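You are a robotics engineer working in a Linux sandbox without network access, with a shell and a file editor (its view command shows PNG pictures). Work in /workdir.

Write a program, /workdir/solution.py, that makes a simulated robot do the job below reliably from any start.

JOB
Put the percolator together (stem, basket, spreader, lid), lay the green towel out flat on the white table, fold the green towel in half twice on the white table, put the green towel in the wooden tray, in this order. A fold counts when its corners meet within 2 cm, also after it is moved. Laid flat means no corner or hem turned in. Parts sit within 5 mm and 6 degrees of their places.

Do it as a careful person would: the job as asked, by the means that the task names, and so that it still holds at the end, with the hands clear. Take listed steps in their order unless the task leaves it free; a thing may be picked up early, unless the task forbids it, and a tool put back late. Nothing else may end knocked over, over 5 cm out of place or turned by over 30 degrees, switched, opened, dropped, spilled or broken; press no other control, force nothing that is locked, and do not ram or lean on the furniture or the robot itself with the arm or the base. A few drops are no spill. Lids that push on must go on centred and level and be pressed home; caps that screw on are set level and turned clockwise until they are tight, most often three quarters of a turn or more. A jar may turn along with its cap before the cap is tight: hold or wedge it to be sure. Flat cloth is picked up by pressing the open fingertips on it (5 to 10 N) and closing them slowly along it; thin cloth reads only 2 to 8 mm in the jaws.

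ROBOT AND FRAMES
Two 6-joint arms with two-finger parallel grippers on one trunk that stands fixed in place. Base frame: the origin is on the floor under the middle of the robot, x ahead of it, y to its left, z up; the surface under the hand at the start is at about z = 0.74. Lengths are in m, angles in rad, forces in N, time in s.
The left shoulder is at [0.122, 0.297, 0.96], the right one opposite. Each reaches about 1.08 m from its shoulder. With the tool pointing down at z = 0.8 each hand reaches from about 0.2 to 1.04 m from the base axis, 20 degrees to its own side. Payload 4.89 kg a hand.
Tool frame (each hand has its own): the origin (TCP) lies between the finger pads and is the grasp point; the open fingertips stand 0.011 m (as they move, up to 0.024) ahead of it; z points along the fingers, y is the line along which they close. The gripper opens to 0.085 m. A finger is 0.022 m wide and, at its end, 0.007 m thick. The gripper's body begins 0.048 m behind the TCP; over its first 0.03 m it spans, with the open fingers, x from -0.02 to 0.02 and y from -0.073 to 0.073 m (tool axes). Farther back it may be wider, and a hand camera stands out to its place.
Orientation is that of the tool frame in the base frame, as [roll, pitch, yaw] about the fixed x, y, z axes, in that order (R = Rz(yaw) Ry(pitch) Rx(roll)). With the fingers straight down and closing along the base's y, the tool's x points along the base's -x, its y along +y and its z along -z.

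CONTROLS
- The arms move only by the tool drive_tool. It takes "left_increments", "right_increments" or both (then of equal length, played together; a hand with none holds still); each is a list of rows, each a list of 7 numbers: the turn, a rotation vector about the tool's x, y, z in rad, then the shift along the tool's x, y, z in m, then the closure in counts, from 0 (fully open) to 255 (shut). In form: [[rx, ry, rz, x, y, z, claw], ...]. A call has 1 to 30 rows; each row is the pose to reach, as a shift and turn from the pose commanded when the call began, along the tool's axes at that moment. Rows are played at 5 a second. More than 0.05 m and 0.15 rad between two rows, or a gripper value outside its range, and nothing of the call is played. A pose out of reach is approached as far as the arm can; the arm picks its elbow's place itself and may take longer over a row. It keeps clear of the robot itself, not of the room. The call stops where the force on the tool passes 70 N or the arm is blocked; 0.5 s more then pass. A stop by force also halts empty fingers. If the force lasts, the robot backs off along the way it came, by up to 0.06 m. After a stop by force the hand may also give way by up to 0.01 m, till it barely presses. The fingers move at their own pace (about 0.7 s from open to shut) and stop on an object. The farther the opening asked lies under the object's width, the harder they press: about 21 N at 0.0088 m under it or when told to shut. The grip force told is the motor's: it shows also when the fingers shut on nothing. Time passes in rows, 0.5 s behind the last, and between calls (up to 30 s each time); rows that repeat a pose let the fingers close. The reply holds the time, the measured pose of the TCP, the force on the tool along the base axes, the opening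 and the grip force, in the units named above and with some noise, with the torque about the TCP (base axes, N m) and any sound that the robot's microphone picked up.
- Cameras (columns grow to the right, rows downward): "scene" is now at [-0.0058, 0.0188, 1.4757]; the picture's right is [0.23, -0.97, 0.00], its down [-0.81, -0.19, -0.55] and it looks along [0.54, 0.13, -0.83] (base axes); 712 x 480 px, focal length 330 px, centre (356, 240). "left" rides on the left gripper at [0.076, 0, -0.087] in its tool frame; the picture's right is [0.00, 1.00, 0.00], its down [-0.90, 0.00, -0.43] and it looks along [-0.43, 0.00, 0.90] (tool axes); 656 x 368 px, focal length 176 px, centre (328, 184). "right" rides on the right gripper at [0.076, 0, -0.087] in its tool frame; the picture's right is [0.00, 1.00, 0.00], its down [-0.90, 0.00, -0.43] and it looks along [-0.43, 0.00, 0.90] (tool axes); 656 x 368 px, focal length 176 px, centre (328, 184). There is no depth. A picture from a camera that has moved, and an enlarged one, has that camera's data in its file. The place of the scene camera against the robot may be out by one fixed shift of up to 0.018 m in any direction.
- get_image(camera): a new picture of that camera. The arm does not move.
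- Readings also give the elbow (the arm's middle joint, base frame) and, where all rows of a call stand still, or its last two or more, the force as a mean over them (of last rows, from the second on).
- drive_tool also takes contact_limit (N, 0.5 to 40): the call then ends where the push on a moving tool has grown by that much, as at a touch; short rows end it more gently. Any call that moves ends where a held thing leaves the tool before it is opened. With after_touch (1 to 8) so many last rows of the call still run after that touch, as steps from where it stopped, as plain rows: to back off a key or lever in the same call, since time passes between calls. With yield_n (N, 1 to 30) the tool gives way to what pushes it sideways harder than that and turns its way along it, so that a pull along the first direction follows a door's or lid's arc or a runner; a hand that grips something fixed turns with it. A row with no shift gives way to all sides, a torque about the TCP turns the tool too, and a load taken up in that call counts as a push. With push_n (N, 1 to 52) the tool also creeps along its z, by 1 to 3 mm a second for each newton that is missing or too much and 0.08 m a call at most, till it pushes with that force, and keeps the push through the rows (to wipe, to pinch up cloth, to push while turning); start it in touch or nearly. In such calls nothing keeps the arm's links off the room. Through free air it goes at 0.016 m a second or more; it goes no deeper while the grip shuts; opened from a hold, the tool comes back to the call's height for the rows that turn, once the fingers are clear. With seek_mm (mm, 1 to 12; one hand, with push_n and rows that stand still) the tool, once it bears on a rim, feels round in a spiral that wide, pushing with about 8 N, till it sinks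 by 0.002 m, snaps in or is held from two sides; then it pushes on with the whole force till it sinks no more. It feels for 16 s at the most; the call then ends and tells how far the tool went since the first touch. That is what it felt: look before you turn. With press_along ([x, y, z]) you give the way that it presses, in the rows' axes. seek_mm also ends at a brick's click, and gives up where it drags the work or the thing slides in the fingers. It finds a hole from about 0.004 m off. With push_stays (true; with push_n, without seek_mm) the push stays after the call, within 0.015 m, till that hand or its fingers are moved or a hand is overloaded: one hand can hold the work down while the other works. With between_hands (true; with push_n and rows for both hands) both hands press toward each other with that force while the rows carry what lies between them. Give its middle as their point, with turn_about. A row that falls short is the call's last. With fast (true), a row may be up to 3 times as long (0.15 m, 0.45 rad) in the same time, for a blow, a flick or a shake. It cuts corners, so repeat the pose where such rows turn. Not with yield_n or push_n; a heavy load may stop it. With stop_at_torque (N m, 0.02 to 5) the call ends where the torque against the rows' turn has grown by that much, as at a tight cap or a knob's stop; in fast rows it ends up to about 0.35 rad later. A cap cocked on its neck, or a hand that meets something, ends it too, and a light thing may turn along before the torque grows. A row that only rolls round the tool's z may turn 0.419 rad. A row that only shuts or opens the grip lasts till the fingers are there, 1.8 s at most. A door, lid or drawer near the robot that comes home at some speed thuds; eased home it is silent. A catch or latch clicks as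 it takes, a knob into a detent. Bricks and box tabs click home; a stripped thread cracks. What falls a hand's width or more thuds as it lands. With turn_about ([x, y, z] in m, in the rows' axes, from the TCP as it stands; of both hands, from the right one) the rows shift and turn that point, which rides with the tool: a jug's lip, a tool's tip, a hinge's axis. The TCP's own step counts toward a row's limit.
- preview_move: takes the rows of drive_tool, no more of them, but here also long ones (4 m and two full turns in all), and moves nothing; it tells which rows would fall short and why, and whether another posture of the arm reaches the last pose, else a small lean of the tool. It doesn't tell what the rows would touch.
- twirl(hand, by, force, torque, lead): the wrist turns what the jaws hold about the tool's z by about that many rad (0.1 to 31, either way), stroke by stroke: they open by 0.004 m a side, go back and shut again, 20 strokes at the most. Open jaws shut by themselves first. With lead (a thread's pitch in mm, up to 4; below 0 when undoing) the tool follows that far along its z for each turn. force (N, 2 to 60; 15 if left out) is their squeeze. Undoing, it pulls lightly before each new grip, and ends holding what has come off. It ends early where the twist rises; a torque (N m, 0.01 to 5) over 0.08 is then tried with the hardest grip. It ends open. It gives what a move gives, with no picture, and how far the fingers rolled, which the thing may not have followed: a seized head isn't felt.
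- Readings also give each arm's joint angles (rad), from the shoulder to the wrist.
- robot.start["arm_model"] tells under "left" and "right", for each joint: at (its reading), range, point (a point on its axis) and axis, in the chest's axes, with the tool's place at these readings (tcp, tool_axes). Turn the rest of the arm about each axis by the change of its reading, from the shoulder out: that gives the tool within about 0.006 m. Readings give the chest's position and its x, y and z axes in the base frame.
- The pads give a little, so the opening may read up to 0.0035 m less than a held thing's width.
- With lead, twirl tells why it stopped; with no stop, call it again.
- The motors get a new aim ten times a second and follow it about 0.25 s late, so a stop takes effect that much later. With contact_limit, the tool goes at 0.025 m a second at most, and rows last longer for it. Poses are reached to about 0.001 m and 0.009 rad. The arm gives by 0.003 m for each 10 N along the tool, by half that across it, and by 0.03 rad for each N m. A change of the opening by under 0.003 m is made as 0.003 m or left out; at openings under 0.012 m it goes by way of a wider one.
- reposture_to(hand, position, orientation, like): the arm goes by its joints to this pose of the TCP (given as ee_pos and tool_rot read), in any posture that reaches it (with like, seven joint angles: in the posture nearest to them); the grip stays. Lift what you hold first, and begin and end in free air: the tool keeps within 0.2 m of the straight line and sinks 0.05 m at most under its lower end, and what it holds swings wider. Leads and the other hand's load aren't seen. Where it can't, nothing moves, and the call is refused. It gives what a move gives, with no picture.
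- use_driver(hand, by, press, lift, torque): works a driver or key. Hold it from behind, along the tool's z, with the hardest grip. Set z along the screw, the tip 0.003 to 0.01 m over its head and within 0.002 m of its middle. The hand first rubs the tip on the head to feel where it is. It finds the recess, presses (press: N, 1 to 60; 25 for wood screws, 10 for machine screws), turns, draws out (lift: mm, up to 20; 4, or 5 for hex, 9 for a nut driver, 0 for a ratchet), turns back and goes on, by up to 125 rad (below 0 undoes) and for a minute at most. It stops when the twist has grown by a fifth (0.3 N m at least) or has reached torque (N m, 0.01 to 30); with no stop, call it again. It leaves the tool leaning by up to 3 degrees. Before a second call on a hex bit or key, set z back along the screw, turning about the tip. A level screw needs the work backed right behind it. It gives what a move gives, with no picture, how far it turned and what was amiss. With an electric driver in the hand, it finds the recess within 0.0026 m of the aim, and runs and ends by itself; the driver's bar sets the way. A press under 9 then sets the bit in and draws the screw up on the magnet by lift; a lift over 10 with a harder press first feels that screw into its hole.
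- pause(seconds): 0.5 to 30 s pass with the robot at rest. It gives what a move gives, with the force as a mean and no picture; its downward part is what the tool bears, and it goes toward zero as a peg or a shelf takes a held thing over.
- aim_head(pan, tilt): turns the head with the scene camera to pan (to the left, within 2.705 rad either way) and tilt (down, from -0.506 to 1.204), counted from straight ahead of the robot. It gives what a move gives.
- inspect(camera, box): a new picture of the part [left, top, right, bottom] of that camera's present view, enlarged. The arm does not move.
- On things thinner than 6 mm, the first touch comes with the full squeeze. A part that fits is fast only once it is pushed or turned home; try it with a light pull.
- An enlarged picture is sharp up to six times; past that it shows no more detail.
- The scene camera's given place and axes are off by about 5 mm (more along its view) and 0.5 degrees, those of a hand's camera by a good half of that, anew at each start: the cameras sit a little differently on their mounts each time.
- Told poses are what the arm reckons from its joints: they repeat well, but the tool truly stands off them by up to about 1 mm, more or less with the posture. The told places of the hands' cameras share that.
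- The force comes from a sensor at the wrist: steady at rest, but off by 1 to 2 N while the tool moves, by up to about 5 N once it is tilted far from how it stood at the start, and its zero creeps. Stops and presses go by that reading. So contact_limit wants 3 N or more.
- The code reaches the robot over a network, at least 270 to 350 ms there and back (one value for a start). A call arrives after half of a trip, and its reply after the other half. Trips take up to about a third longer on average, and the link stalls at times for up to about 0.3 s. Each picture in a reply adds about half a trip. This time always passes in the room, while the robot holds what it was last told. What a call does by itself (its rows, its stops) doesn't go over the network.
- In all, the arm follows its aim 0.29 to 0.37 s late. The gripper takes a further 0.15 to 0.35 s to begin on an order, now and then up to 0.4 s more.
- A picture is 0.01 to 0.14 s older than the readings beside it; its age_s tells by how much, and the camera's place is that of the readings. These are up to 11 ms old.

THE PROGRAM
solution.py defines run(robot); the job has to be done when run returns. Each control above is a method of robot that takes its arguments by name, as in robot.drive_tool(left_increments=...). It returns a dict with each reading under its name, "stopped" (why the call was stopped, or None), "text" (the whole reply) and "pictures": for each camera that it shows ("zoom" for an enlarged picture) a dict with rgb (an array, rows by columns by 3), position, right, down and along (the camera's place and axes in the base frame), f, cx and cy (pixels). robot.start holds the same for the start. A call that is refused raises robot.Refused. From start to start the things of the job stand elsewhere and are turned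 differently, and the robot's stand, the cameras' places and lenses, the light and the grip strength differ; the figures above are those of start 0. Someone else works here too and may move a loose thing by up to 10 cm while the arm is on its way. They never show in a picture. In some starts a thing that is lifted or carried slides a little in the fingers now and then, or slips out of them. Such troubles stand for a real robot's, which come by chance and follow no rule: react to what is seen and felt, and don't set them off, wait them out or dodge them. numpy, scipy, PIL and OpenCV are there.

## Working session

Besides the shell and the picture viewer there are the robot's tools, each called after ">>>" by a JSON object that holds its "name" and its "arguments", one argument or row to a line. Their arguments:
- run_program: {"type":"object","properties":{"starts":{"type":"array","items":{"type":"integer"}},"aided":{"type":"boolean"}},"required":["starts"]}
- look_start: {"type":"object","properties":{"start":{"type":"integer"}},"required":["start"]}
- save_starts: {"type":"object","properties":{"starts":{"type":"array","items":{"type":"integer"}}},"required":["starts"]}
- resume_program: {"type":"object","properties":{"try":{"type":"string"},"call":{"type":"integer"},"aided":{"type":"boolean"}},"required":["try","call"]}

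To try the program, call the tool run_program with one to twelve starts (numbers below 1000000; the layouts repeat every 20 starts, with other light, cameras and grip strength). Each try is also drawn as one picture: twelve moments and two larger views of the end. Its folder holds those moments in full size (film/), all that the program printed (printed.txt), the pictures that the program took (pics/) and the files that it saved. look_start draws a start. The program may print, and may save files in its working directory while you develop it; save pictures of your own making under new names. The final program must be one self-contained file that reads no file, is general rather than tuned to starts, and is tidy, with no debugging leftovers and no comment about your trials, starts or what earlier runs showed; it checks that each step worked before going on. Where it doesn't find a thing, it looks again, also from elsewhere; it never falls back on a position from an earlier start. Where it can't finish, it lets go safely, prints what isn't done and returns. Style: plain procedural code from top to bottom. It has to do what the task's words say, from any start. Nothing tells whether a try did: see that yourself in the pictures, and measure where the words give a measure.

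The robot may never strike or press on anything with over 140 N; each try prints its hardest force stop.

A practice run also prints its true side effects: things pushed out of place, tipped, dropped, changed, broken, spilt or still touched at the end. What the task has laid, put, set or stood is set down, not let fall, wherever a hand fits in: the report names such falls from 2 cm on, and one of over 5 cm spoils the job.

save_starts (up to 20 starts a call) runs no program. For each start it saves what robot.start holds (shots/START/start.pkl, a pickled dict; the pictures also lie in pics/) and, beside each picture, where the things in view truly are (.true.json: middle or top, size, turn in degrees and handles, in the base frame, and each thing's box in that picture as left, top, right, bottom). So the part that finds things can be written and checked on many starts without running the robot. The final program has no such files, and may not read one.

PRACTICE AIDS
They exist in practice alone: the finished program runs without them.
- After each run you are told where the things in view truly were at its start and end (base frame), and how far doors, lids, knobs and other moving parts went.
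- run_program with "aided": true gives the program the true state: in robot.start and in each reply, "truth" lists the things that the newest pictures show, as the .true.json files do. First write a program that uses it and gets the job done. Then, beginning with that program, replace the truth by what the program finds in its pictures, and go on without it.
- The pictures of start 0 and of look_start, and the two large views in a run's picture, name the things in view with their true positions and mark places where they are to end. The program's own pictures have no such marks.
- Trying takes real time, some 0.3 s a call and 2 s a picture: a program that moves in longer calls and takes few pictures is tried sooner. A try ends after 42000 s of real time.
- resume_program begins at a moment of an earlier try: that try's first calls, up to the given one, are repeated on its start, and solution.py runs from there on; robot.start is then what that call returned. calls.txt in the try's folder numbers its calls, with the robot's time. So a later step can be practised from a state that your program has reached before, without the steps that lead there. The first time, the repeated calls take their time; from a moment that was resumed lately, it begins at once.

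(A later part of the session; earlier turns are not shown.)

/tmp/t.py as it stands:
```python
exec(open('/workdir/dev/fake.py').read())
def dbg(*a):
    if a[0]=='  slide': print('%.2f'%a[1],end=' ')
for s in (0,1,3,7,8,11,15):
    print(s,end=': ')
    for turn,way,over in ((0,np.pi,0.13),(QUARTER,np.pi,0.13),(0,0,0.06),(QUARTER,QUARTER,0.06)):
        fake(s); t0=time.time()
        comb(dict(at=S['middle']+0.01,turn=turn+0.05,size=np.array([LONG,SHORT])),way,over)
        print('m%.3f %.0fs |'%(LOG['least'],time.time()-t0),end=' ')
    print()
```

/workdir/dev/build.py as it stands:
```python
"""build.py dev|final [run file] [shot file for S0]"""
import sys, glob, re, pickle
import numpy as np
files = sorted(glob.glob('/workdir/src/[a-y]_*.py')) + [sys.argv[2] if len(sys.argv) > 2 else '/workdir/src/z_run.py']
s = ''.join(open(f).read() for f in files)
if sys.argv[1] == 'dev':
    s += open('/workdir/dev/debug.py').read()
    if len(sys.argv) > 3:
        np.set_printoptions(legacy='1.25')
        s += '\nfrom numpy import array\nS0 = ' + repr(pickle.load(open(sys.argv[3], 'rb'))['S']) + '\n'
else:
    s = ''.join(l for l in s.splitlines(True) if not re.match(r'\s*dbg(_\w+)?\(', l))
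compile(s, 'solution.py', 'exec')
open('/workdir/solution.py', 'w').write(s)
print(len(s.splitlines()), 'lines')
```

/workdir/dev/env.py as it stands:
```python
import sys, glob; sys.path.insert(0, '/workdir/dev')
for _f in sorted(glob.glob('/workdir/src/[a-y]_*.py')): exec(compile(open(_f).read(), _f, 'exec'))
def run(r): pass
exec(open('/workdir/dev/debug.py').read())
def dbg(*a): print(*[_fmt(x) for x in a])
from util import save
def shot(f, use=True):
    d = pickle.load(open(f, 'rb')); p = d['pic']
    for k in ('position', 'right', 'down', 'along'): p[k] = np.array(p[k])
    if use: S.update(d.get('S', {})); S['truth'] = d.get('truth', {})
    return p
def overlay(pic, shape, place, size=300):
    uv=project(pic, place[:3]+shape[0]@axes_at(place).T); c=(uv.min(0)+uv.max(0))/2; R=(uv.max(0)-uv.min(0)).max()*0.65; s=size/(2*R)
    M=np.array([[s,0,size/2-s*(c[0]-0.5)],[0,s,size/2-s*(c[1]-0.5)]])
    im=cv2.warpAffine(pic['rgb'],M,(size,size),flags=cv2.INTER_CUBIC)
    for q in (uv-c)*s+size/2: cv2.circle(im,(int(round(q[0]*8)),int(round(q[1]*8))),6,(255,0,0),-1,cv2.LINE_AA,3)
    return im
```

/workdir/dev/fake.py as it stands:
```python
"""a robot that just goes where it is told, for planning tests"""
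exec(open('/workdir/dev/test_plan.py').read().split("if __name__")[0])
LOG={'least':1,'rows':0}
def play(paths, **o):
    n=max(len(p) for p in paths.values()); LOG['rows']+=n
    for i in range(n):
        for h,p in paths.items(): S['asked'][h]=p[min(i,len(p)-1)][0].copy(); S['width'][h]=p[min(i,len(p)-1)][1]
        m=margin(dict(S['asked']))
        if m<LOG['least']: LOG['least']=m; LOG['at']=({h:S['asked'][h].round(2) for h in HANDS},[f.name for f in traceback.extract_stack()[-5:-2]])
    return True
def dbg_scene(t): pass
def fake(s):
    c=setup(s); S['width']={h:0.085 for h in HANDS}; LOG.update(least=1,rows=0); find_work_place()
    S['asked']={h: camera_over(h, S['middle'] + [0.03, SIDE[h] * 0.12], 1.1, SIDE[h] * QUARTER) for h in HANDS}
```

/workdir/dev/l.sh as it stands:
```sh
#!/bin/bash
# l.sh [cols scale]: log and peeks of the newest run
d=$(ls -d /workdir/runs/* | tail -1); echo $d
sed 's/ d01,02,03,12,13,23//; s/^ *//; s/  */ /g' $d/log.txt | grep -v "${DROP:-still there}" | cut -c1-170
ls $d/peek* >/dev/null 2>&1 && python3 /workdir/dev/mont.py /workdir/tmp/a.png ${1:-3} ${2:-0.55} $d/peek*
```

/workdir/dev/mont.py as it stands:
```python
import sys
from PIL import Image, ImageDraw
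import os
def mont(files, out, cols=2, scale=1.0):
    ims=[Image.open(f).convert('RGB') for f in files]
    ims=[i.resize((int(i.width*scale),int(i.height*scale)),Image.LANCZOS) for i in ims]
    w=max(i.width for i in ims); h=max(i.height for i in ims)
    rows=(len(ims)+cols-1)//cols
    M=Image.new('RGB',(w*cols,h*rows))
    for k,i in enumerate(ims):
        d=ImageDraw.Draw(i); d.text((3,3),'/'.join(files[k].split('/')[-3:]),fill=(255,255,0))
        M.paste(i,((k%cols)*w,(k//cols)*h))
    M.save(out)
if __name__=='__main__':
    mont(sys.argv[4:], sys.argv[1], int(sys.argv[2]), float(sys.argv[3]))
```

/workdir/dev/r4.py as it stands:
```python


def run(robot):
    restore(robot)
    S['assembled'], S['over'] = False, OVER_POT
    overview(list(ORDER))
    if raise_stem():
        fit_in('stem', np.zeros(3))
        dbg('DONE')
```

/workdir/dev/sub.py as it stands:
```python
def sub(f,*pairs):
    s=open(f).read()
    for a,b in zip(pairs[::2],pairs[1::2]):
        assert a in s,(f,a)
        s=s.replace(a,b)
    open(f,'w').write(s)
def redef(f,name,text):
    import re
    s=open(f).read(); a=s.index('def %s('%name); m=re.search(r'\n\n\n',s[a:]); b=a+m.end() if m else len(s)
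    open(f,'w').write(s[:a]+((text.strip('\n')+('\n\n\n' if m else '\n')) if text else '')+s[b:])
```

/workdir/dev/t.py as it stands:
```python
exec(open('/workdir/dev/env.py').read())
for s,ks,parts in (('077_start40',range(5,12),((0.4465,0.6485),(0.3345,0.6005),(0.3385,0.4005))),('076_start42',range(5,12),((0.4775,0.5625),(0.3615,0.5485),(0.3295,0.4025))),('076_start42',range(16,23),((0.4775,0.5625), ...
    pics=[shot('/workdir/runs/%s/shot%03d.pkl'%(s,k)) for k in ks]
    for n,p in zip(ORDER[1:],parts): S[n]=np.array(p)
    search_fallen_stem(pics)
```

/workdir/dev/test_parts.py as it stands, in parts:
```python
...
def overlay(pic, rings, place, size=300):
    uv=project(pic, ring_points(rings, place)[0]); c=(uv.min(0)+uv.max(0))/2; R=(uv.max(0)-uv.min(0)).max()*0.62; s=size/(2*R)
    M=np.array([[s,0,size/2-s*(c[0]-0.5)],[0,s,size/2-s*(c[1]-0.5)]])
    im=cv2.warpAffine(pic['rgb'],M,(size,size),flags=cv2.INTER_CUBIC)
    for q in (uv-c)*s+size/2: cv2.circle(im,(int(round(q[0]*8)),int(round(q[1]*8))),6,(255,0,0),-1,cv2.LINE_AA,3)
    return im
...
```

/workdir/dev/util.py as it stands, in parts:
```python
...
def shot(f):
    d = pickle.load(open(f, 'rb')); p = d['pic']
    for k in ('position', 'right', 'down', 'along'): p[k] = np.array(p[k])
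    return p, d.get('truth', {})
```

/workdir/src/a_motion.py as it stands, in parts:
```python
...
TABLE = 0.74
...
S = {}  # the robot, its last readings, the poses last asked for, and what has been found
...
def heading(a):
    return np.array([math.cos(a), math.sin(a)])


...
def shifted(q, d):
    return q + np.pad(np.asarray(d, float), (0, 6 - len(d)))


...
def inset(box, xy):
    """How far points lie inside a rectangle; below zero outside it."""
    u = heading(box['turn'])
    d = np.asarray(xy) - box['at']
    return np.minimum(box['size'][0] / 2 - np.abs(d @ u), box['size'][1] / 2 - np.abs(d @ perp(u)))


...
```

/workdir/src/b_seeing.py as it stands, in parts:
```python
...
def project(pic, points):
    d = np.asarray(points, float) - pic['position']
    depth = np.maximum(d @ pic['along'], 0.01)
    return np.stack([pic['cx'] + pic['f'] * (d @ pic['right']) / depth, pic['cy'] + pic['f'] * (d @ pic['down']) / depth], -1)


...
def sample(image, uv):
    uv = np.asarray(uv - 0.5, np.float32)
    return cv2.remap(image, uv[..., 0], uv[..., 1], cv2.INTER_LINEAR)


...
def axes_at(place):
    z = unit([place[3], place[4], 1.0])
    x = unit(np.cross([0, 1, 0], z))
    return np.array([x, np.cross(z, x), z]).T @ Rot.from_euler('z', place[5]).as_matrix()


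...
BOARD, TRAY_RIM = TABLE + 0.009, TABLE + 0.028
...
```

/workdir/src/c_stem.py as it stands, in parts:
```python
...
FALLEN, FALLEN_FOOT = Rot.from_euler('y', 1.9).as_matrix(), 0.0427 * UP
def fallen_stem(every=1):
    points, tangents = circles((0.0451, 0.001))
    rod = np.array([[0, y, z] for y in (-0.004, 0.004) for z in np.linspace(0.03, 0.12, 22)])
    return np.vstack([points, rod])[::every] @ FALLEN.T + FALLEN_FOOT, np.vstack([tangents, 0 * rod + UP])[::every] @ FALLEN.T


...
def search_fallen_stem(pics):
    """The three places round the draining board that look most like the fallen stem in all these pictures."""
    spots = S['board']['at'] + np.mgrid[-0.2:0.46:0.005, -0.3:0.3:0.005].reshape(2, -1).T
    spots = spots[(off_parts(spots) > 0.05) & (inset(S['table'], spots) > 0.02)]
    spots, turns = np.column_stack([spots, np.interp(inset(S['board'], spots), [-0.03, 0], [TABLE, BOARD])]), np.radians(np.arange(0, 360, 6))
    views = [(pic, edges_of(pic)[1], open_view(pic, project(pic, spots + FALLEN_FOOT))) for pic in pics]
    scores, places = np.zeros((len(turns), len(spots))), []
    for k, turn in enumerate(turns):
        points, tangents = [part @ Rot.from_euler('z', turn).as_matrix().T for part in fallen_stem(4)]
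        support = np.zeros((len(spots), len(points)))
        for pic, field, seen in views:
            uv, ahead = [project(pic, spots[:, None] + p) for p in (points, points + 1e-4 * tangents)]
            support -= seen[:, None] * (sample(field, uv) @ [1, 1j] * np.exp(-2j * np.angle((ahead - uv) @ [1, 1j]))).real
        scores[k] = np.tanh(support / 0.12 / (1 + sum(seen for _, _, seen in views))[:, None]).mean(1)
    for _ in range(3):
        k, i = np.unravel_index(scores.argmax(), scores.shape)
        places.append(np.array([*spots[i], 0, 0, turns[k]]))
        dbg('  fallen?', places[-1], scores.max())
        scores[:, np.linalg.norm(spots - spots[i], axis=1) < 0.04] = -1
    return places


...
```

>>> {"name": "resume_program", "arguments": {
  "try": "061_start40",
  "call": 51,
  "aided": true
}}

```text
start 40: the program ran to its end; ended at 175 s after 43 calls; force stops 0; side effects: none; picture: runs/078_start40/film.png
truly, at the start (base frame, m): pump stem middle [0.611, 0.65, 0.811], turned 152.0 degrees; coffee basket middle [0.445, 0.648, 0.769], turned 88.0 degrees; spreader disc middle [0.333, 0.6, 0.757], turned -102.0 degrees; percolator lid middle [0.339, 0.403, 0.765], turned -118.0 degrees; green towel middle [0.541, 0.255, 0.757], its own corners [[0.518, 0.381, 0.741], [0.453, 0.284, 0.741], [0.621, 0.194, 0.741], [0.587, 0.373, 0.741]], 31% lying open; white table top [0.675, 0.145, 0.74], turned -90.0 degrees; linen tray top [0.554, -0.25, 0.745], turned -73.0 degrees; percolator pot middle [0.546, 0.485, 0.814], turned -90.0 degrees; draining board middle [0.475, 0.545, 0.744], turned -90.0 degrees
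truly, at the end (base frame, m): pump stem middle [0.621, 0.741, 0.763], turned 174.0 degrees; coffee basket middle [0.445, 0.648, 0.769], turned 88.0 degrees; percolator lid middle [0.339, 0.403, 0.765], turned -118.0 degrees; green towel middle [0.541, 0.255, 0.757], its own corners [[0.518, 0.381, 0.741], [0.453, 0.284, 0.741], [0.621, 0.194, 0.741], [0.587, 0.373, 0.741]], 31% lying open; white table top [0.675, 0.145, 0.74], turned -90.0 degrees; linen tray top [0.554, -0.25, 0.745], turned -73.0 degrees; percolator pot middle [0.546, 0.485, 0.814], turned -90.0 degrees; wooden tray middle [0.554, -0.25, 0.754], turned -73.0 degrees; draining board middle [0.475, 0.545, 0.744], turned -90.0 degrees
```

```bash
cd /workdir; DROP='overview\|peek\|stopped in row' dev/l.sh 4 0.6
```

```text
/workdir/runs/078_start40
25 129 fallen? [0.6385 0.5865 0.749 0. 0. 3.1416] 0.884
25 129 fallen? [0.6435 0.4865 0.749 0. 0. 3.1416] 0.833
25 129 fallen? [0.7285 0.7615 0.74 0. 0. 4.9218] 0.805
27 153 fallen #12 [0.6391 0.5961 0.7932] [0.5577 0.5903 0.7692] 0.311
29 156 fallen #13 [0.6379 0.5898 0.7992] [0.5571 0.5886 0.7728] 0.333
31 158 fallen #14 [0.6389 0.5886 0.7889] [0.5584 0.5948 0.7624] 0.341
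33 161 fallen #15 [0.6411 0.4976 0.7929] [0.5609 0.4892 0.7662] 0.348
35 164 fallen #16 [0.6407 0.4934 0.8018] [0.56 0.4983 0.7757] 0.379
37 166 fallen #17 [0.6399 0.4863 0.8028] [0.5585 0.4874 0.7783] 0.348
39 169 fallen #18 [0.7212 0.7645 0.7832] [0.7292 0.6855 0.7528] 0.356
41 172 fallen #19 [0.7372 0.7617 0.7907] [0.7471 0.682 0.7628] 0.280
43 175 fallen #20 [0.7234 0.76 0.7957] [0.7322 0.6801 0.7682] 0.295
43 175 real time 92
```

```bash
cd /workdir; python3 - <<'EOF'
exec(open('/workdir/dev/sub.py').read())
f='/workdir/src/c_stem.py'
s=open(f).read()
a=s.index("        support = np.zeros"); b=s.index("    for _ in range(3):\n        k, i")
s=s[:a]+'''        support, total = 0, 0.5
        for pic, field, seen in views:
            uv, ahead = [project(pic, spots[:, None] + p) for p in (points, points + 1e-4 * tangents)]
            sight = spots + FALLEN_FOOT - pic['position']
            weight = (seen * np.abs(sight @ np.cross(tangents[0], tangents[5])) / np.linalg.norm(sight, axis=1))[:, None]
            support -= weight * (sample(field, uv) @ [1, 1j] * np.exp(-2j * np.angle((ahead - uv) @ [1, 1j]))).real
            total += weight
        scores[k] = np.tanh(4 * support / total).mean(1)
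'''+s[b:]
open(f,'w').write(s)
EOF
cat >> dev/t.py <<'EOF'
row=[overlay(shot('/workdir/runs/077_start40/shot%03d.pkl'%k),fallen_stem(4),np.array([0.622,0.686,0.747,0,0,1.58]),240) for k in range(5,12)]
cv2.imwrite('/workdir/tmp/a.png',np.hstack(row)[...,::-1])
EOF
python3 dev/t.py
```

```text
  fallen? [0.6135 0.3365 0.74   0.     0.     4.3982] 0.566
  fallen? [0.6035 0.2915 0.74   0.     0.     2.4086] 0.554
  fallen? [0.3585 0.4465 0.749  0.     0.     3.9794] 0.553
  fallen? [0.6975 0.6305 0.74   0.     0.     0.4189] 0.819
  fallen? [0.6425 0.5405 0.749  0.     0.     3.1416] 0.584
  fallen? [0.6075 0.2955 0.74   0.     0.     4.5029] 0.550
  fallen? [0.7025 0.4105 0.74   0.     0.     0.9425] 0.832
  fallen? [0.6075 0.2955 0.74   0.     0.     4.5029] 0.579
  fallen? [0.6425 0.5405 0.749  0.     0.     3.1416] 0.576
```

View /workdir/tmp/a.png

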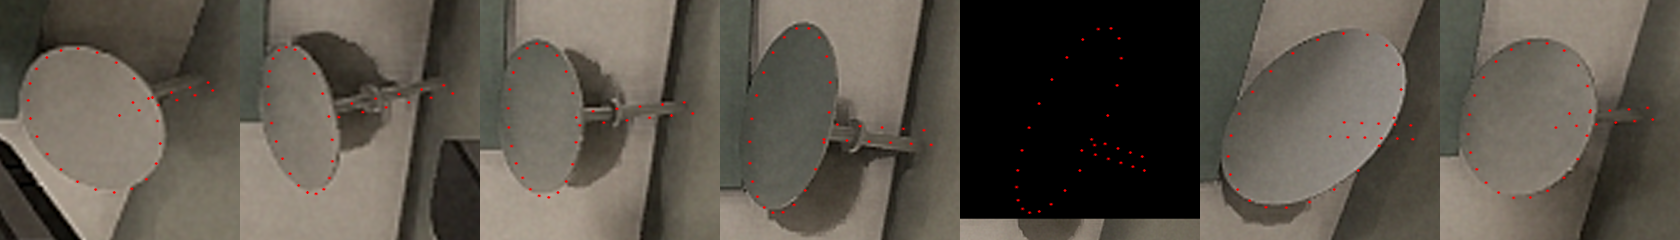

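```bash
cd /workdir; python3 - <<'EOF'
exec(open('/workdir/dev/sub.py').read())
f='/workdir/src/c_stem.py'
sub(f,"""    spots, turns = np.column_stack([spots, np.interp(inset(S['board'], spots), [-0.03, 0], [TABLE, BOARD])]), np.radians(np.arange(0, 360, 6))
""","""    spots = np.column_stack([spots, np.interp(inset(S['board'], spots), [-0.03, 0], [TABLE, BOARD])])
    turns = [np.array([0, 0, 0, *(dip * heading(a)), a]) for a in np.radians(np.arange(0, 360, 6)) for dip in (-0.03, 0.09)]
""","part @ Rot.from_euler('z', turn).as_matrix().T for part in fallen_stem(4)","part @ axes_at(turn).T for part in fallen_stem(4)",
"places.append(np.array([*spots[i], 0, 0, turns[k]]))","places.append(shifted(turns[k], spots[i]))")
EOF
python3 dev/t.py;  python3 dev/build.py dev dev/r4.py runs/061_start40/shot030.pkl
```

```text
  fallen? [0.6235 0.6815 0.7445 0.     0.09   1.5708] 0.613
  fallen? [ 0.6135  0.3365  0.74   -0.0187 -0.088   4.5029] 0.606
  fallen? [ 0.6435  0.4815  0.749  -0.0895  0.0094  3.0369] 0.576
  fallen? [ 0.6975  0.6305  0.74   -0.0274 -0.0122  0.4189] 0.813
  fallen? [ 0.6425  0.5405  0.749  -0.09    0.      3.1416] 0.593
  fallen? [ 0.5325  0.5205  0.749   0.0529 -0.0728  5.3407] 0.557
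  fallen? [ 0.7025  0.4105  0.74   -0.0176 -0.0243  0.9425] 0.834
  fallen? [ 0.7325  0.7105  0.74    0.0094 -0.0895  4.8171] 0.598
  fallen? [ 0.6425  0.5405  0.749  -0.09    0.      3.1416] 0.596
1812 lines
```

>>> {"name": "resume_program", "arguments": {
  "try": "061_start40",
  "call": 51,
  "aided": true
}}

```text
start 40: the program ran to its end; ended at 328 s after 90 calls; force stops 0; side effects: none; picture: runs/079_start40/film.png
truly, at the start (base frame, m): pump stem middle [0.611, 0.65, 0.811], turned 152.0 degrees; coffee basket middle [0.445, 0.648, 0.769], turned 88.0 degrees; spreader disc middle [0.333, 0.6, 0.757], turned -102.0 degrees; percolator lid middle [0.339, 0.403, 0.765], turned -118.0 degrees; green towel middle [0.541, 0.255, 0.757], its own corners [[0.518, 0.381, 0.741], [0.453, 0.284, 0.741], [0.621, 0.194, 0.741], [0.587, 0.373, 0.741]], 31% lying open; white table top [0.675, 0.145, 0.74], turned -90.0 degrees; linen tray top [0.554, -0.25, 0.745], turned -73.0 degrees; percolator pot middle [0.546, 0.485, 0.814], turned -90.0 degrees; draining board middle [0.475, 0.545, 0.744], turned -90.0 degrees
truly, at the end (base frame, m): pump stem middle [0.534, 0.485, 0.815], turned 164.0 degrees; coffee basket middle [0.445, 0.648, 0.769], turned 88.0 degrees; spreader disc middle [0.333, 0.6, 0.757], turned -102.0 degrees; percolator lid middle [0.339, 0.403, 0.765], turned -118.0 degrees; green towel middle [0.541, 0.255, 0.757], its own corners [[0.518, 0.381, 0.741], [0.453, 0.284, 0.741], [0.621, 0.194, 0.741], [0.587, 0.373, 0.741]], 31% lying open; white table top [0.675, 0.145, 0.74], turned -90.0 degrees; linen tray top [0.554, -0.25, 0.745], turned -73.0 degrees; percolator pot middle [0.546, 0.485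, 0.814], turned -90.0 degrees; draining board middle [0.475, 0.545, 0.744], turned -90.0 degrees; wooden tray middle [0.554, -0.25, 0.754], turned -73.0 degrees
```

```bash
cd /workdir; DROP='overview\|peek\|stopped in row' dev/l.sh 4 0.6
```

```text
/workdir/runs/079_start40
25 129 fallen? [0.6235 0.6815 0.7445 0. 0.09 1.5708] 0.616
25 129 fallen? [ 0.6135 0.3365 0.74 -0.0187 -0.088 4.5029] 0.601
25 129 fallen? [ 0.6435 0.4815 0.749 -0.0895 0.0094 3.0369] 0.567
27 162 fallen #12 [0.6196 0.6839 0.7895] [0.6226 0.7605 0.7529] 0.705
29 165 fallen #13 [0.6197 0.6839 0.7904] [0.6226 0.7607 0.754 ] 0.727
29 165 raise 1.532 -0.250 -0.250 -0.006 0.025 [0.7095 0.5362 0.7698 1.5563 0.253 0.3618] [0.7135 0.4615 0.74 ]
54 216 fallen? [ 0.6935 0.4665 0.74 -0.0062 -0.0293 1.3614] 0.790
54 216 fallen? [ 0.6135 0.3365 0.74 -0.0187 -0.088 4.5029] 0.602
54 216 fallen? [ 0.6435 0.5815 0.749 0.0298 -0.0031 3.0369] 0.593
56 249 fallen #23 [0.6909 0.4647 0.7814] [0.7093 0.543 0.7538] 0.803
58 252 fallen #24 [0.6916 0.4647 0.7816] [0.71 0.5429 0.754 ] 0.750
58 252 raise -1.802 0.350 0 0.024 0.025 [ 0.6935 0.4668 0.8378 -1.5708 0. 1.3015] [0.6935 0.4615 0.74 ]
71 288 seen stem #27 [0.6989 0.465 0.7405 0.0138 0.0389] 0.807 err [2.8 2.4 0.5] tilt 2.4/0
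73 292 seen stem #28 [ 0.6985 0.4643 0.739 -0.0044 -0.0017] 0.943 err [ 1.2 -0.8 -1. ] tilt 0.3/0
73 292 grip stem -1.571 0.000 0.000 0.158
75 295 before the grip stem #29 [0.6978 0.465 0.7397 0. 0. ] 0.750 err [ 0.8 -0. -0.3] tilt 0.0/0
81 307 in hand #30 [-0.0004 -0.0005 -0.0007 0.0014 0.0136 0. ] 0.909 pot [ 0.0001 -0.0006] 0.564
85 320 lowered to [-0.0006 0.0006 -0.0003] (0.000 -0.700 -0.500)
90 327 seated stem #31 [0.5344 0.4844 0.7527 0. 0. ] 0.708 err [ 0.4 -0.6 -0.3] tilt 0.0/0
90 327 offset [-0.001 0.0001 0. ] hub 0.786 pot [-0.0001 -0.0004] 0.862
90 327 DONE
90 327 real time 300
```

```bash
cd /workdir; for s in 50 55 43 45 46 49 53; do echo == $s; sed -n '/middle/,/FLAT/p' runs/061_start$s/log.txt | grep "LOOK\|sheet\|by hem\|slide\|FLAT\|taut [TF]\|short" | sed 's/ d01,02,03,12,13,23//; s/^ *//; s/  */ /g; s/hands.*//; s/(.*) (.*)//' | cut -c1-175; done
```

```text
== 50
141 269 LOOK 0 #46 spread 0.281
141 269 sheet c2:175 z 1 b0.95 h0.98 s97 | c3:81 z 1 b0.53 h0.98 s102 | c0:55 z 1 b0.95 h0.98 s91 | c1:237 z 1 b0.97 h0.98 s91 | 0.310 0.806
141 269 by hem 0 0 0
164 334 taut True 0.429  0.0027 0.0027
191 403 taut True 0.276  0.0024 0.0008
198 412 LOOK 1 #50 spread 0.347
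198 412 sheet c1:71 z 4 b0.95 h0.98 s91 | c0:49 z10 b0.97 h0.98 s88 | c3:174 z 2 b0.95 h0.98 s98 | c2:160 z 4 b0.54 h0.98 s101 | 0.380 0.805
198 412 by hem 0.574 0.301 1.082
218 455 LOOK 2 #52 spread 0.347
218 455 sheet c1:71 z 4 b0.95 h0.98 s92 | c0:50 z10 b0.97 h0.98 s88 | c3:171 z 2 b0.95 h0.98 s98 | c2:160 z 4 b0.54 h0.98 s101 | 0.380 0.805
218 455 by hem 0.537 0.301 0.713
242 530 taut True 0.522  0.0027 0.0024
262 573 stopped: short left hand out of reach, approached as far as the arm can: row 4 (row 4: the arm would meet the other arm; short by 0.013 m and 0.0 rad) 0.013 0.002
268 582 stopped: short right hand out of reach, approached as far as the arm can: row 1 (row 1: the arm would meet the other arm; short by 0.011 m and 0.0 rad) 0.011 0.008
270 586 stopped: short right hand out of reach, approached as far as the arm can: row 1 (row 1: the arm would meet the other arm; short by 0.033 m and 0.0 rad) 0.100 0.008
271 587 stopped: short right hand out of reach, approached as far as the arm can: row 1 (row 1: the arm would meet the other arm; short by 0.036 m and 0.0 rad) 0.076 0.008
274 591 LOOK 3 #56 spread 0.524
274 591 sheet c0:86 z 9 b0.95 h0.98 s95 | c2:67 z 1 b0.53 h0.98 s85 | c1:42 z 1 b0.95 h0.98 s67 | c3:164 z 1 b0.97 h0.98 s90 | 0.580 0.762
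274 591 by hem 0.797 0.301 -0.227
298 657 taut True 0.520  0.0024 0.0024
326 730 taut True 0.247  0.0024 0.0024
338 756 LOOK 4 #60 spread 0.556
338 756 sheet c1:128 z 1 b0.54 h0.98 s81 | c0:56 z10 b0.90 h0.98 s44 | c3:74 z14 b0.97 h0.98 s79 | c2:16 z 3 b0.67 h0.98 s91 | 0.610 0.771
338 756 by hem 0 0 0
362 827 taut True 0.508  0.0108 0.0024
380 868 stopped: short right hand out of reach, approached as far as the arm can: row 9 (row 9: joint 6 at its end (1 is at the shoulder); short by 0.005 m and 0.052 r 0.179 0
382 871 taut True 0.420  0.0096 0.0027
393 893 LOOK 5 #64 spread 0.788
393 893 sheet c1:15 z 1 b0.20 h0.36 s25 | c0:26 z 8 b0.94 h0.95 s66 | c3: 6 z 1 b0.83 h0.70 s19 | c2: 8 z 2 b0.77 h0.43 s39 | 0.840 0.762
393 893 slide -0.111 [ 0.8089 0.1002 -4.7015]  
398 911 slide -0.160 [ 0.78 0.0889 -3.1362]  
405 930 slide -0.130 [ 0.6275 0.1189 -1.5708]  
416 954 LOOK 6 #66 spread 0.858
416 954 sheet c3: 3 z 1 b0.15 h0.08 s27 | c2: 3 z 1 b0.00 h0.97 s32 | c1:55 z 1 b0.95 h0.98 s51 | c0: 2 z 5 b0.09 h0.16 s22 | 0.910 0.758
416 954 by hem 0.881 0.301 -1.740
436 1011 LOOK 7 #70 spread 0.893
436 1011 sheet c1: 3 z 1 b0.05 h0.06 s15 | c0: 2 z 1 b0.02 h0.92 s27 | c3:19 z 1 b0.82 h0.42 s 8 | c2: 3 z 1 b0.00 h0.02 s13 | 0.940 0.766
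436 1011 slide -0.100 [ 0.6298 0.113 -3.1426]  
445 1033 LOOK 8 #72 spread 0.929
445 1033 sheet c1: 2 z 1 b0.09 h0.07 s 7 | c0: 1 z 1 b0.12 h0.20 s16 | c3: 4 z 1 b0.14 h0.07 s14 | c2: 3 z 1 b0.02 h0.03 s11 | 0.980 0.749
== 55
121 240 LOOK 0 #40 spread 0.281
121 240 sheet c2:199 z 1 b0.54 h0.98 s98 | c0:91 z 1 b0.95 h0.98 s90 | c1:128 z 1 b0.97 h0.98 s91 | c2:151 z 1 b0.95 h0.98 s102 | 0.310 0.806
121 240 by hem 0 0 0
144 313 taut True 0.441  0.0029 0.0029
171 402 taut True 0.262  0.0029 0.0015
183 429 LOOK 1 #44 spread 0.735
183 429 sheet c3:100 z 3 b0.54 h0.98 s71 | c2: 6 z 1 b0.87 h0.53 s18 | c1: 4 z 6 b0.49 h0.46 s49 | c0:40 z 3 b0.08 h0.98 s69 | 0.780 0.765
183 429 slide -0.100 [0.5467 0.0331 0.0945]  
192 452 LOOK 2 #46 spread 0.885
192 452 sheet c1: 1 z 6 b0.01 h0.05 s15 | c0: 2 z 2 b0.02 h0.33 s30 | c3:20 z 5 b0.93 h0.64 s30 | c2: 1 z 1 b0.01 h0.02 s 9 | 0.940 0.758
202 478 LOOK 3 #48 spread 0.906
202 478 sheet c1: 1 z 5 b0.01 h0.06 s 7 | c0: 2 z 2 b0.02 h0.16 s15 | c3: 1 z 5 b0.12 h0.08 s29 | c2: 2 z 1 b0.01 h0.02 s 8 | 0.950 0.755
202 478 FLAT [[333,223,742],[787,201,745],[773,-94,741],[346,-66,745]] open 0.950 top 0.755 (454 542 289 295 515 427)
== 43
121 233 LOOK 0 #40 spread 0.283
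121 233 sheet c2:174 z 1 b0.95 h0.98 s97 | c3:84 z 1 b0.53 h0.98 s102 | c0:53 z 1 b0.95 h0.98 s91 | c1:235 z 1 b0.97 h0.98 s91 | 0.310 0.806
121 233 by hem 0 0 0
144 304 taut True 0.451  0.0016 0.0027
176 371 LOOK 1 #44 spread 0.561
176 371 sheet c1:120 z 1 b0.54 h0.98 s98 | c3:99 z 3 b0.95 h0.98 s62 | c0:89 z 1 b0.97 h0.96 s50 | c2:64 z 1 b0.21 h0.98 s91 | 0.610 0.763
176 371 by hem 0.768 0.301 -1.373
200 438 taut True 0.519  0.0027 0.0024
219 484 taut True 0.239  0.0024 0.0024
231 510 LOOK 2 #48 spread 0.826
231 510 sheet c3: 9 z 1 b0.09 h0.25 s34 | c2:33 z 6 b0.95 h0.94 s51 | c1:39 z11 b0.92 h0.75 s52 | c0: 5 z 7 b0.54 h0.28 s13 | 0.860 0.773
231 510 slide -0.100 [ 0.6405 0.1889 -3.2222]  
240 532 LOOK 3 #50 spread 0.945
240 532 sheet c1: 2 z10 b0.02 h0.31 s16 | c0: 2 z 7 b0.02 h0.09 s 6 | c3: 1 z 1 b0.10 h0.06 s 4 | c2: 1 z 1 b0.01 h0.06 s 9 | 0.980 0.755
252 567 LOOK 4 #52 spread 0.944
252 567 sheet c3: 1 z 1 b0.08 h0.06 s 4 | c2: 1 z 1 b0.02 h0.06 s10 | c1: 1 z11 b0.02 h0.26 s16 | c0: 1 z 6 b0.02 h0.08 s 5 | 0.980 0.755
252 567 FLAT [[817,62,746],[378,59,751],[371,349,741],[826,359,741]] open 0.980 top 0.755 (439 530 297 290 539 455)
== 45
119 222 LOOK 0 #39 spread 0.283
119 222 sheet c3:206 z 1 b0.95 h0.98 s92 | c0:91 z 1 b0.97 h0.98 s90 | c1:100 z 1 b0.95 h0.98 s98 | c2:140 z 1 b0.54 h0.98 s101 | 0.310 0.806
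119 222 by hem 0 0 0
143 292 taut True 0.509  0.0032 0.0025
160 329 stopped: short right hand out of reach, approached as far as the arm can: row 5 (row 5: joint 6 at its end (1 is at the shoulder); short by 0.003 m and 0.035 r 0.217 0
162 332 taut True 0.243  0.0025 0.0025
175 358 LOOK 1 #43 spread 0.833
175 358 sheet c3: 6 z 1 b0.05 h0.22 s34 | c2:45 z 6 b0.95 h0.94 s46 | c1:44 z 2 b0.97 h0.91 s49 | c0: 6 z 6 b0.43 h0.24 s17 | 0.870 0.766
175 358 slide -0.100 [ 0.5626 0.0521 -3.254 ]  
184 379 LOOK 2 #45 spread 0.949
184 379 sheet c1: 2 z 1 b0.11 h0.08 s11 | c0: 2 z 7 b0.04 h0.05 s11 | c3: 1 z 1 b0.05 h0.03 s 4 | c2: 2 z 1 b0.00 h0.05 s 9 | 1.000 0.748
195 410 LOOK 3 #47 spread 0.949
195 410 sheet c1: 2 z 1 b0.05 h0.05 s11 | c0: 2 z 7 b0.03 h0.05 s10 | c3: 1 z 1 b0.08 h0.05 s 4 | c2: 2 z 1 b0.00 h0.04 s 8 | 1.000 0.748
195 410 FLAT [[771,-54,747],[322,-62,741],[320,230,741],[774,239,741]] open 1.000 top 0.748 (449 533 293 292 543 454)
== 46
125 243 LOOK 0 #42 spread 0.281
125 243 sheet c2:199 z 1 b0.54 h0.98 s98 | c0:90 z 1 b0.95 h0.98 s90 | c1:126 z 1 b0.97 h0.98 s91 | c2:150 z 1 b0.95 h0.98 s102 | 0.310 0.806
125 243 by hem 0 0 0
148 314 taut True 0.446  0.0016 0.0024
167 358 taut True 0.266  0.0016 0.0024
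179 382 LOOK 1 #46 spread 0.841
179 382 sheet c1: 4 z 1 b0.01 h0.56 s47 | c0:27 z12 b0.91 h0.85 s41 | c3:43 z 7 b0.89 h0.59 s41 | c2: 2 z 1 b0.01 h0.02 s12 | 0.890 0.757
179 382 slide -0.100 [ 0.5728 0.1461 -3.1212]  
188 403 LOOK 2 #48 spread 0.926
188 403 sheet c1: 4 z 1 b0.07 h0.04 s11 | c0: 0 z 2 b0.06 h0.10 s13 | c3: 2 z 1 b0.26 h0.16 s23 | c2: 2 z 1 b0.05 h0.04 s11 | 0.980 0.748
202 436 LOOK 3 #50 spread 0.942
202 436 sheet c1: 3 z 1 b0.03 h0.06 s 7 | c0: 0 z 2 b0.06 h0.12 s13 | c3: 2 z 1 b0.27 h0.16 s10 | c2: 2 z 1 b0.01 h0.02 s 8 | 0.980 0.747
202 436 FLAT [[354,319,742],[809,309,741],[802,15,741],[355,30,741]] open 0.980 top 0.747 (455 541 289 294 532 447)
== 49
121 236 LOOK 0 #40 spread 0.284
121 236 sheet c2:149 z 1 b0.54 h0.98 s98 | c3:95 z 1 b0.95 h0.98 s91 | c0:70 z 1 b0.97 h0.98 s91 | c1:213 z 1 b0.95 h0.98 s101 | 0.310 0.806
121 236 by hem 0.520 0.301 -2.239
144 299 taut True 0.440  0.0025 0.0025
163 339 taut True 0.244  0.0025 0.0025
175 362 LOOK 1 #44 spread 0.799
175 362 sheet c3:29 z 3 b0.95 h0.97 s51 | c2: 1 z 1 b0.00 h0.04 s 9 | c1: 5 z 1 b0.07 h0.47 s43 | c0:46 z 9 b0.97 h0.98 s67 | 0.850 0.770
175 362 slide -0.100 [0.6145 0.01 0.0907]  
184 384 LOOK 2 #46 spread 0.930
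184 384 sheet c1: 5 z 1 b0.11 h0.09 s13 | c0: 4 z 1 b0.22 h0.19 s17 | c3: 1 z 1 b0.23 h0.13 s18 | c2: 0 z 1 b0.00 h0.05 s11 | 0.990 0.750
194 410 LOOK 3 #48 spread 0.933
194 410 sheet c1: 5 z 1 b0.05 h0.07 s15 | c0: 3 z 1 b0.22 h0.19 s16 | c3: 0 z 1 b0.26 h0.15 s 7 | c2: 1 z 1 b0.01 h0.03 s 9 | 0.990 0.749
194 410 FLAT [[411,169,741],[857,150,741],[852,-144,741],[400,-119,741]] open 0.990 top 0.749 (446 540 288 294 530 452)
== 53
119 234 LOOK 0 #39 spread 0.282
119 234 sheet c3:203 z 1 b0.95 h0.98 s92 | c0:94 z 1 b0.97 h0.98 s90 | c1:103 z 1 b0.95 h0.98 s98 | c2:139 z 1 b0.54 h0.98 s101 | 0.310 0.806
119 234 by hem 0 0 0
143 301 taut True 0.511  0.0028 0.0023
162 342 taut True 0.237  0.0023 0.0023
174 367 LOOK 1 #43 spread 0.830
174 367 sheet c3:26 z 8 b0.95 h0.90 s21 | c2:40 z 5 b0.10 h0.39 s52 | c1:35 z 5 b0.94 h0.73 s46 | c0:18 z 2 b0.97 h0.94 s45 | 0.870 0.764
174 367 slide -0.100 [ 0.6043 0.1335 -3.1989]  
183 389 LOOK 2 #45 spread 0.923
183 389 sheet c3: 4 z 8 b0.09 h0.05 s 6 | c2: 1 z 0 b0.09 h0.24 s11 | c1: 5 z 5 b0.21 h0.11 s16 | c0: 1 z 2 b0.03 h0.05 s10 | 0.990 0.750
194 419 LOOK 3 #47 spread 0.923
194 419 sheet c3: 4 z 4 b0.12 h0.06 s 6 | c2: 1 z 0 b0.09 h0.24 s11 | c1: 5 z 5 b0.18 h0.10 s16 | c0: 1 z 2 b0.02 h0.06 s10 | 0.990 0.748
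194 419 FLAT [[759,-11,742],[311,-14,745],[309,278,740],[763,285,744]] open 0.990 top 0.748 (448 534 296 292 541 454)
```

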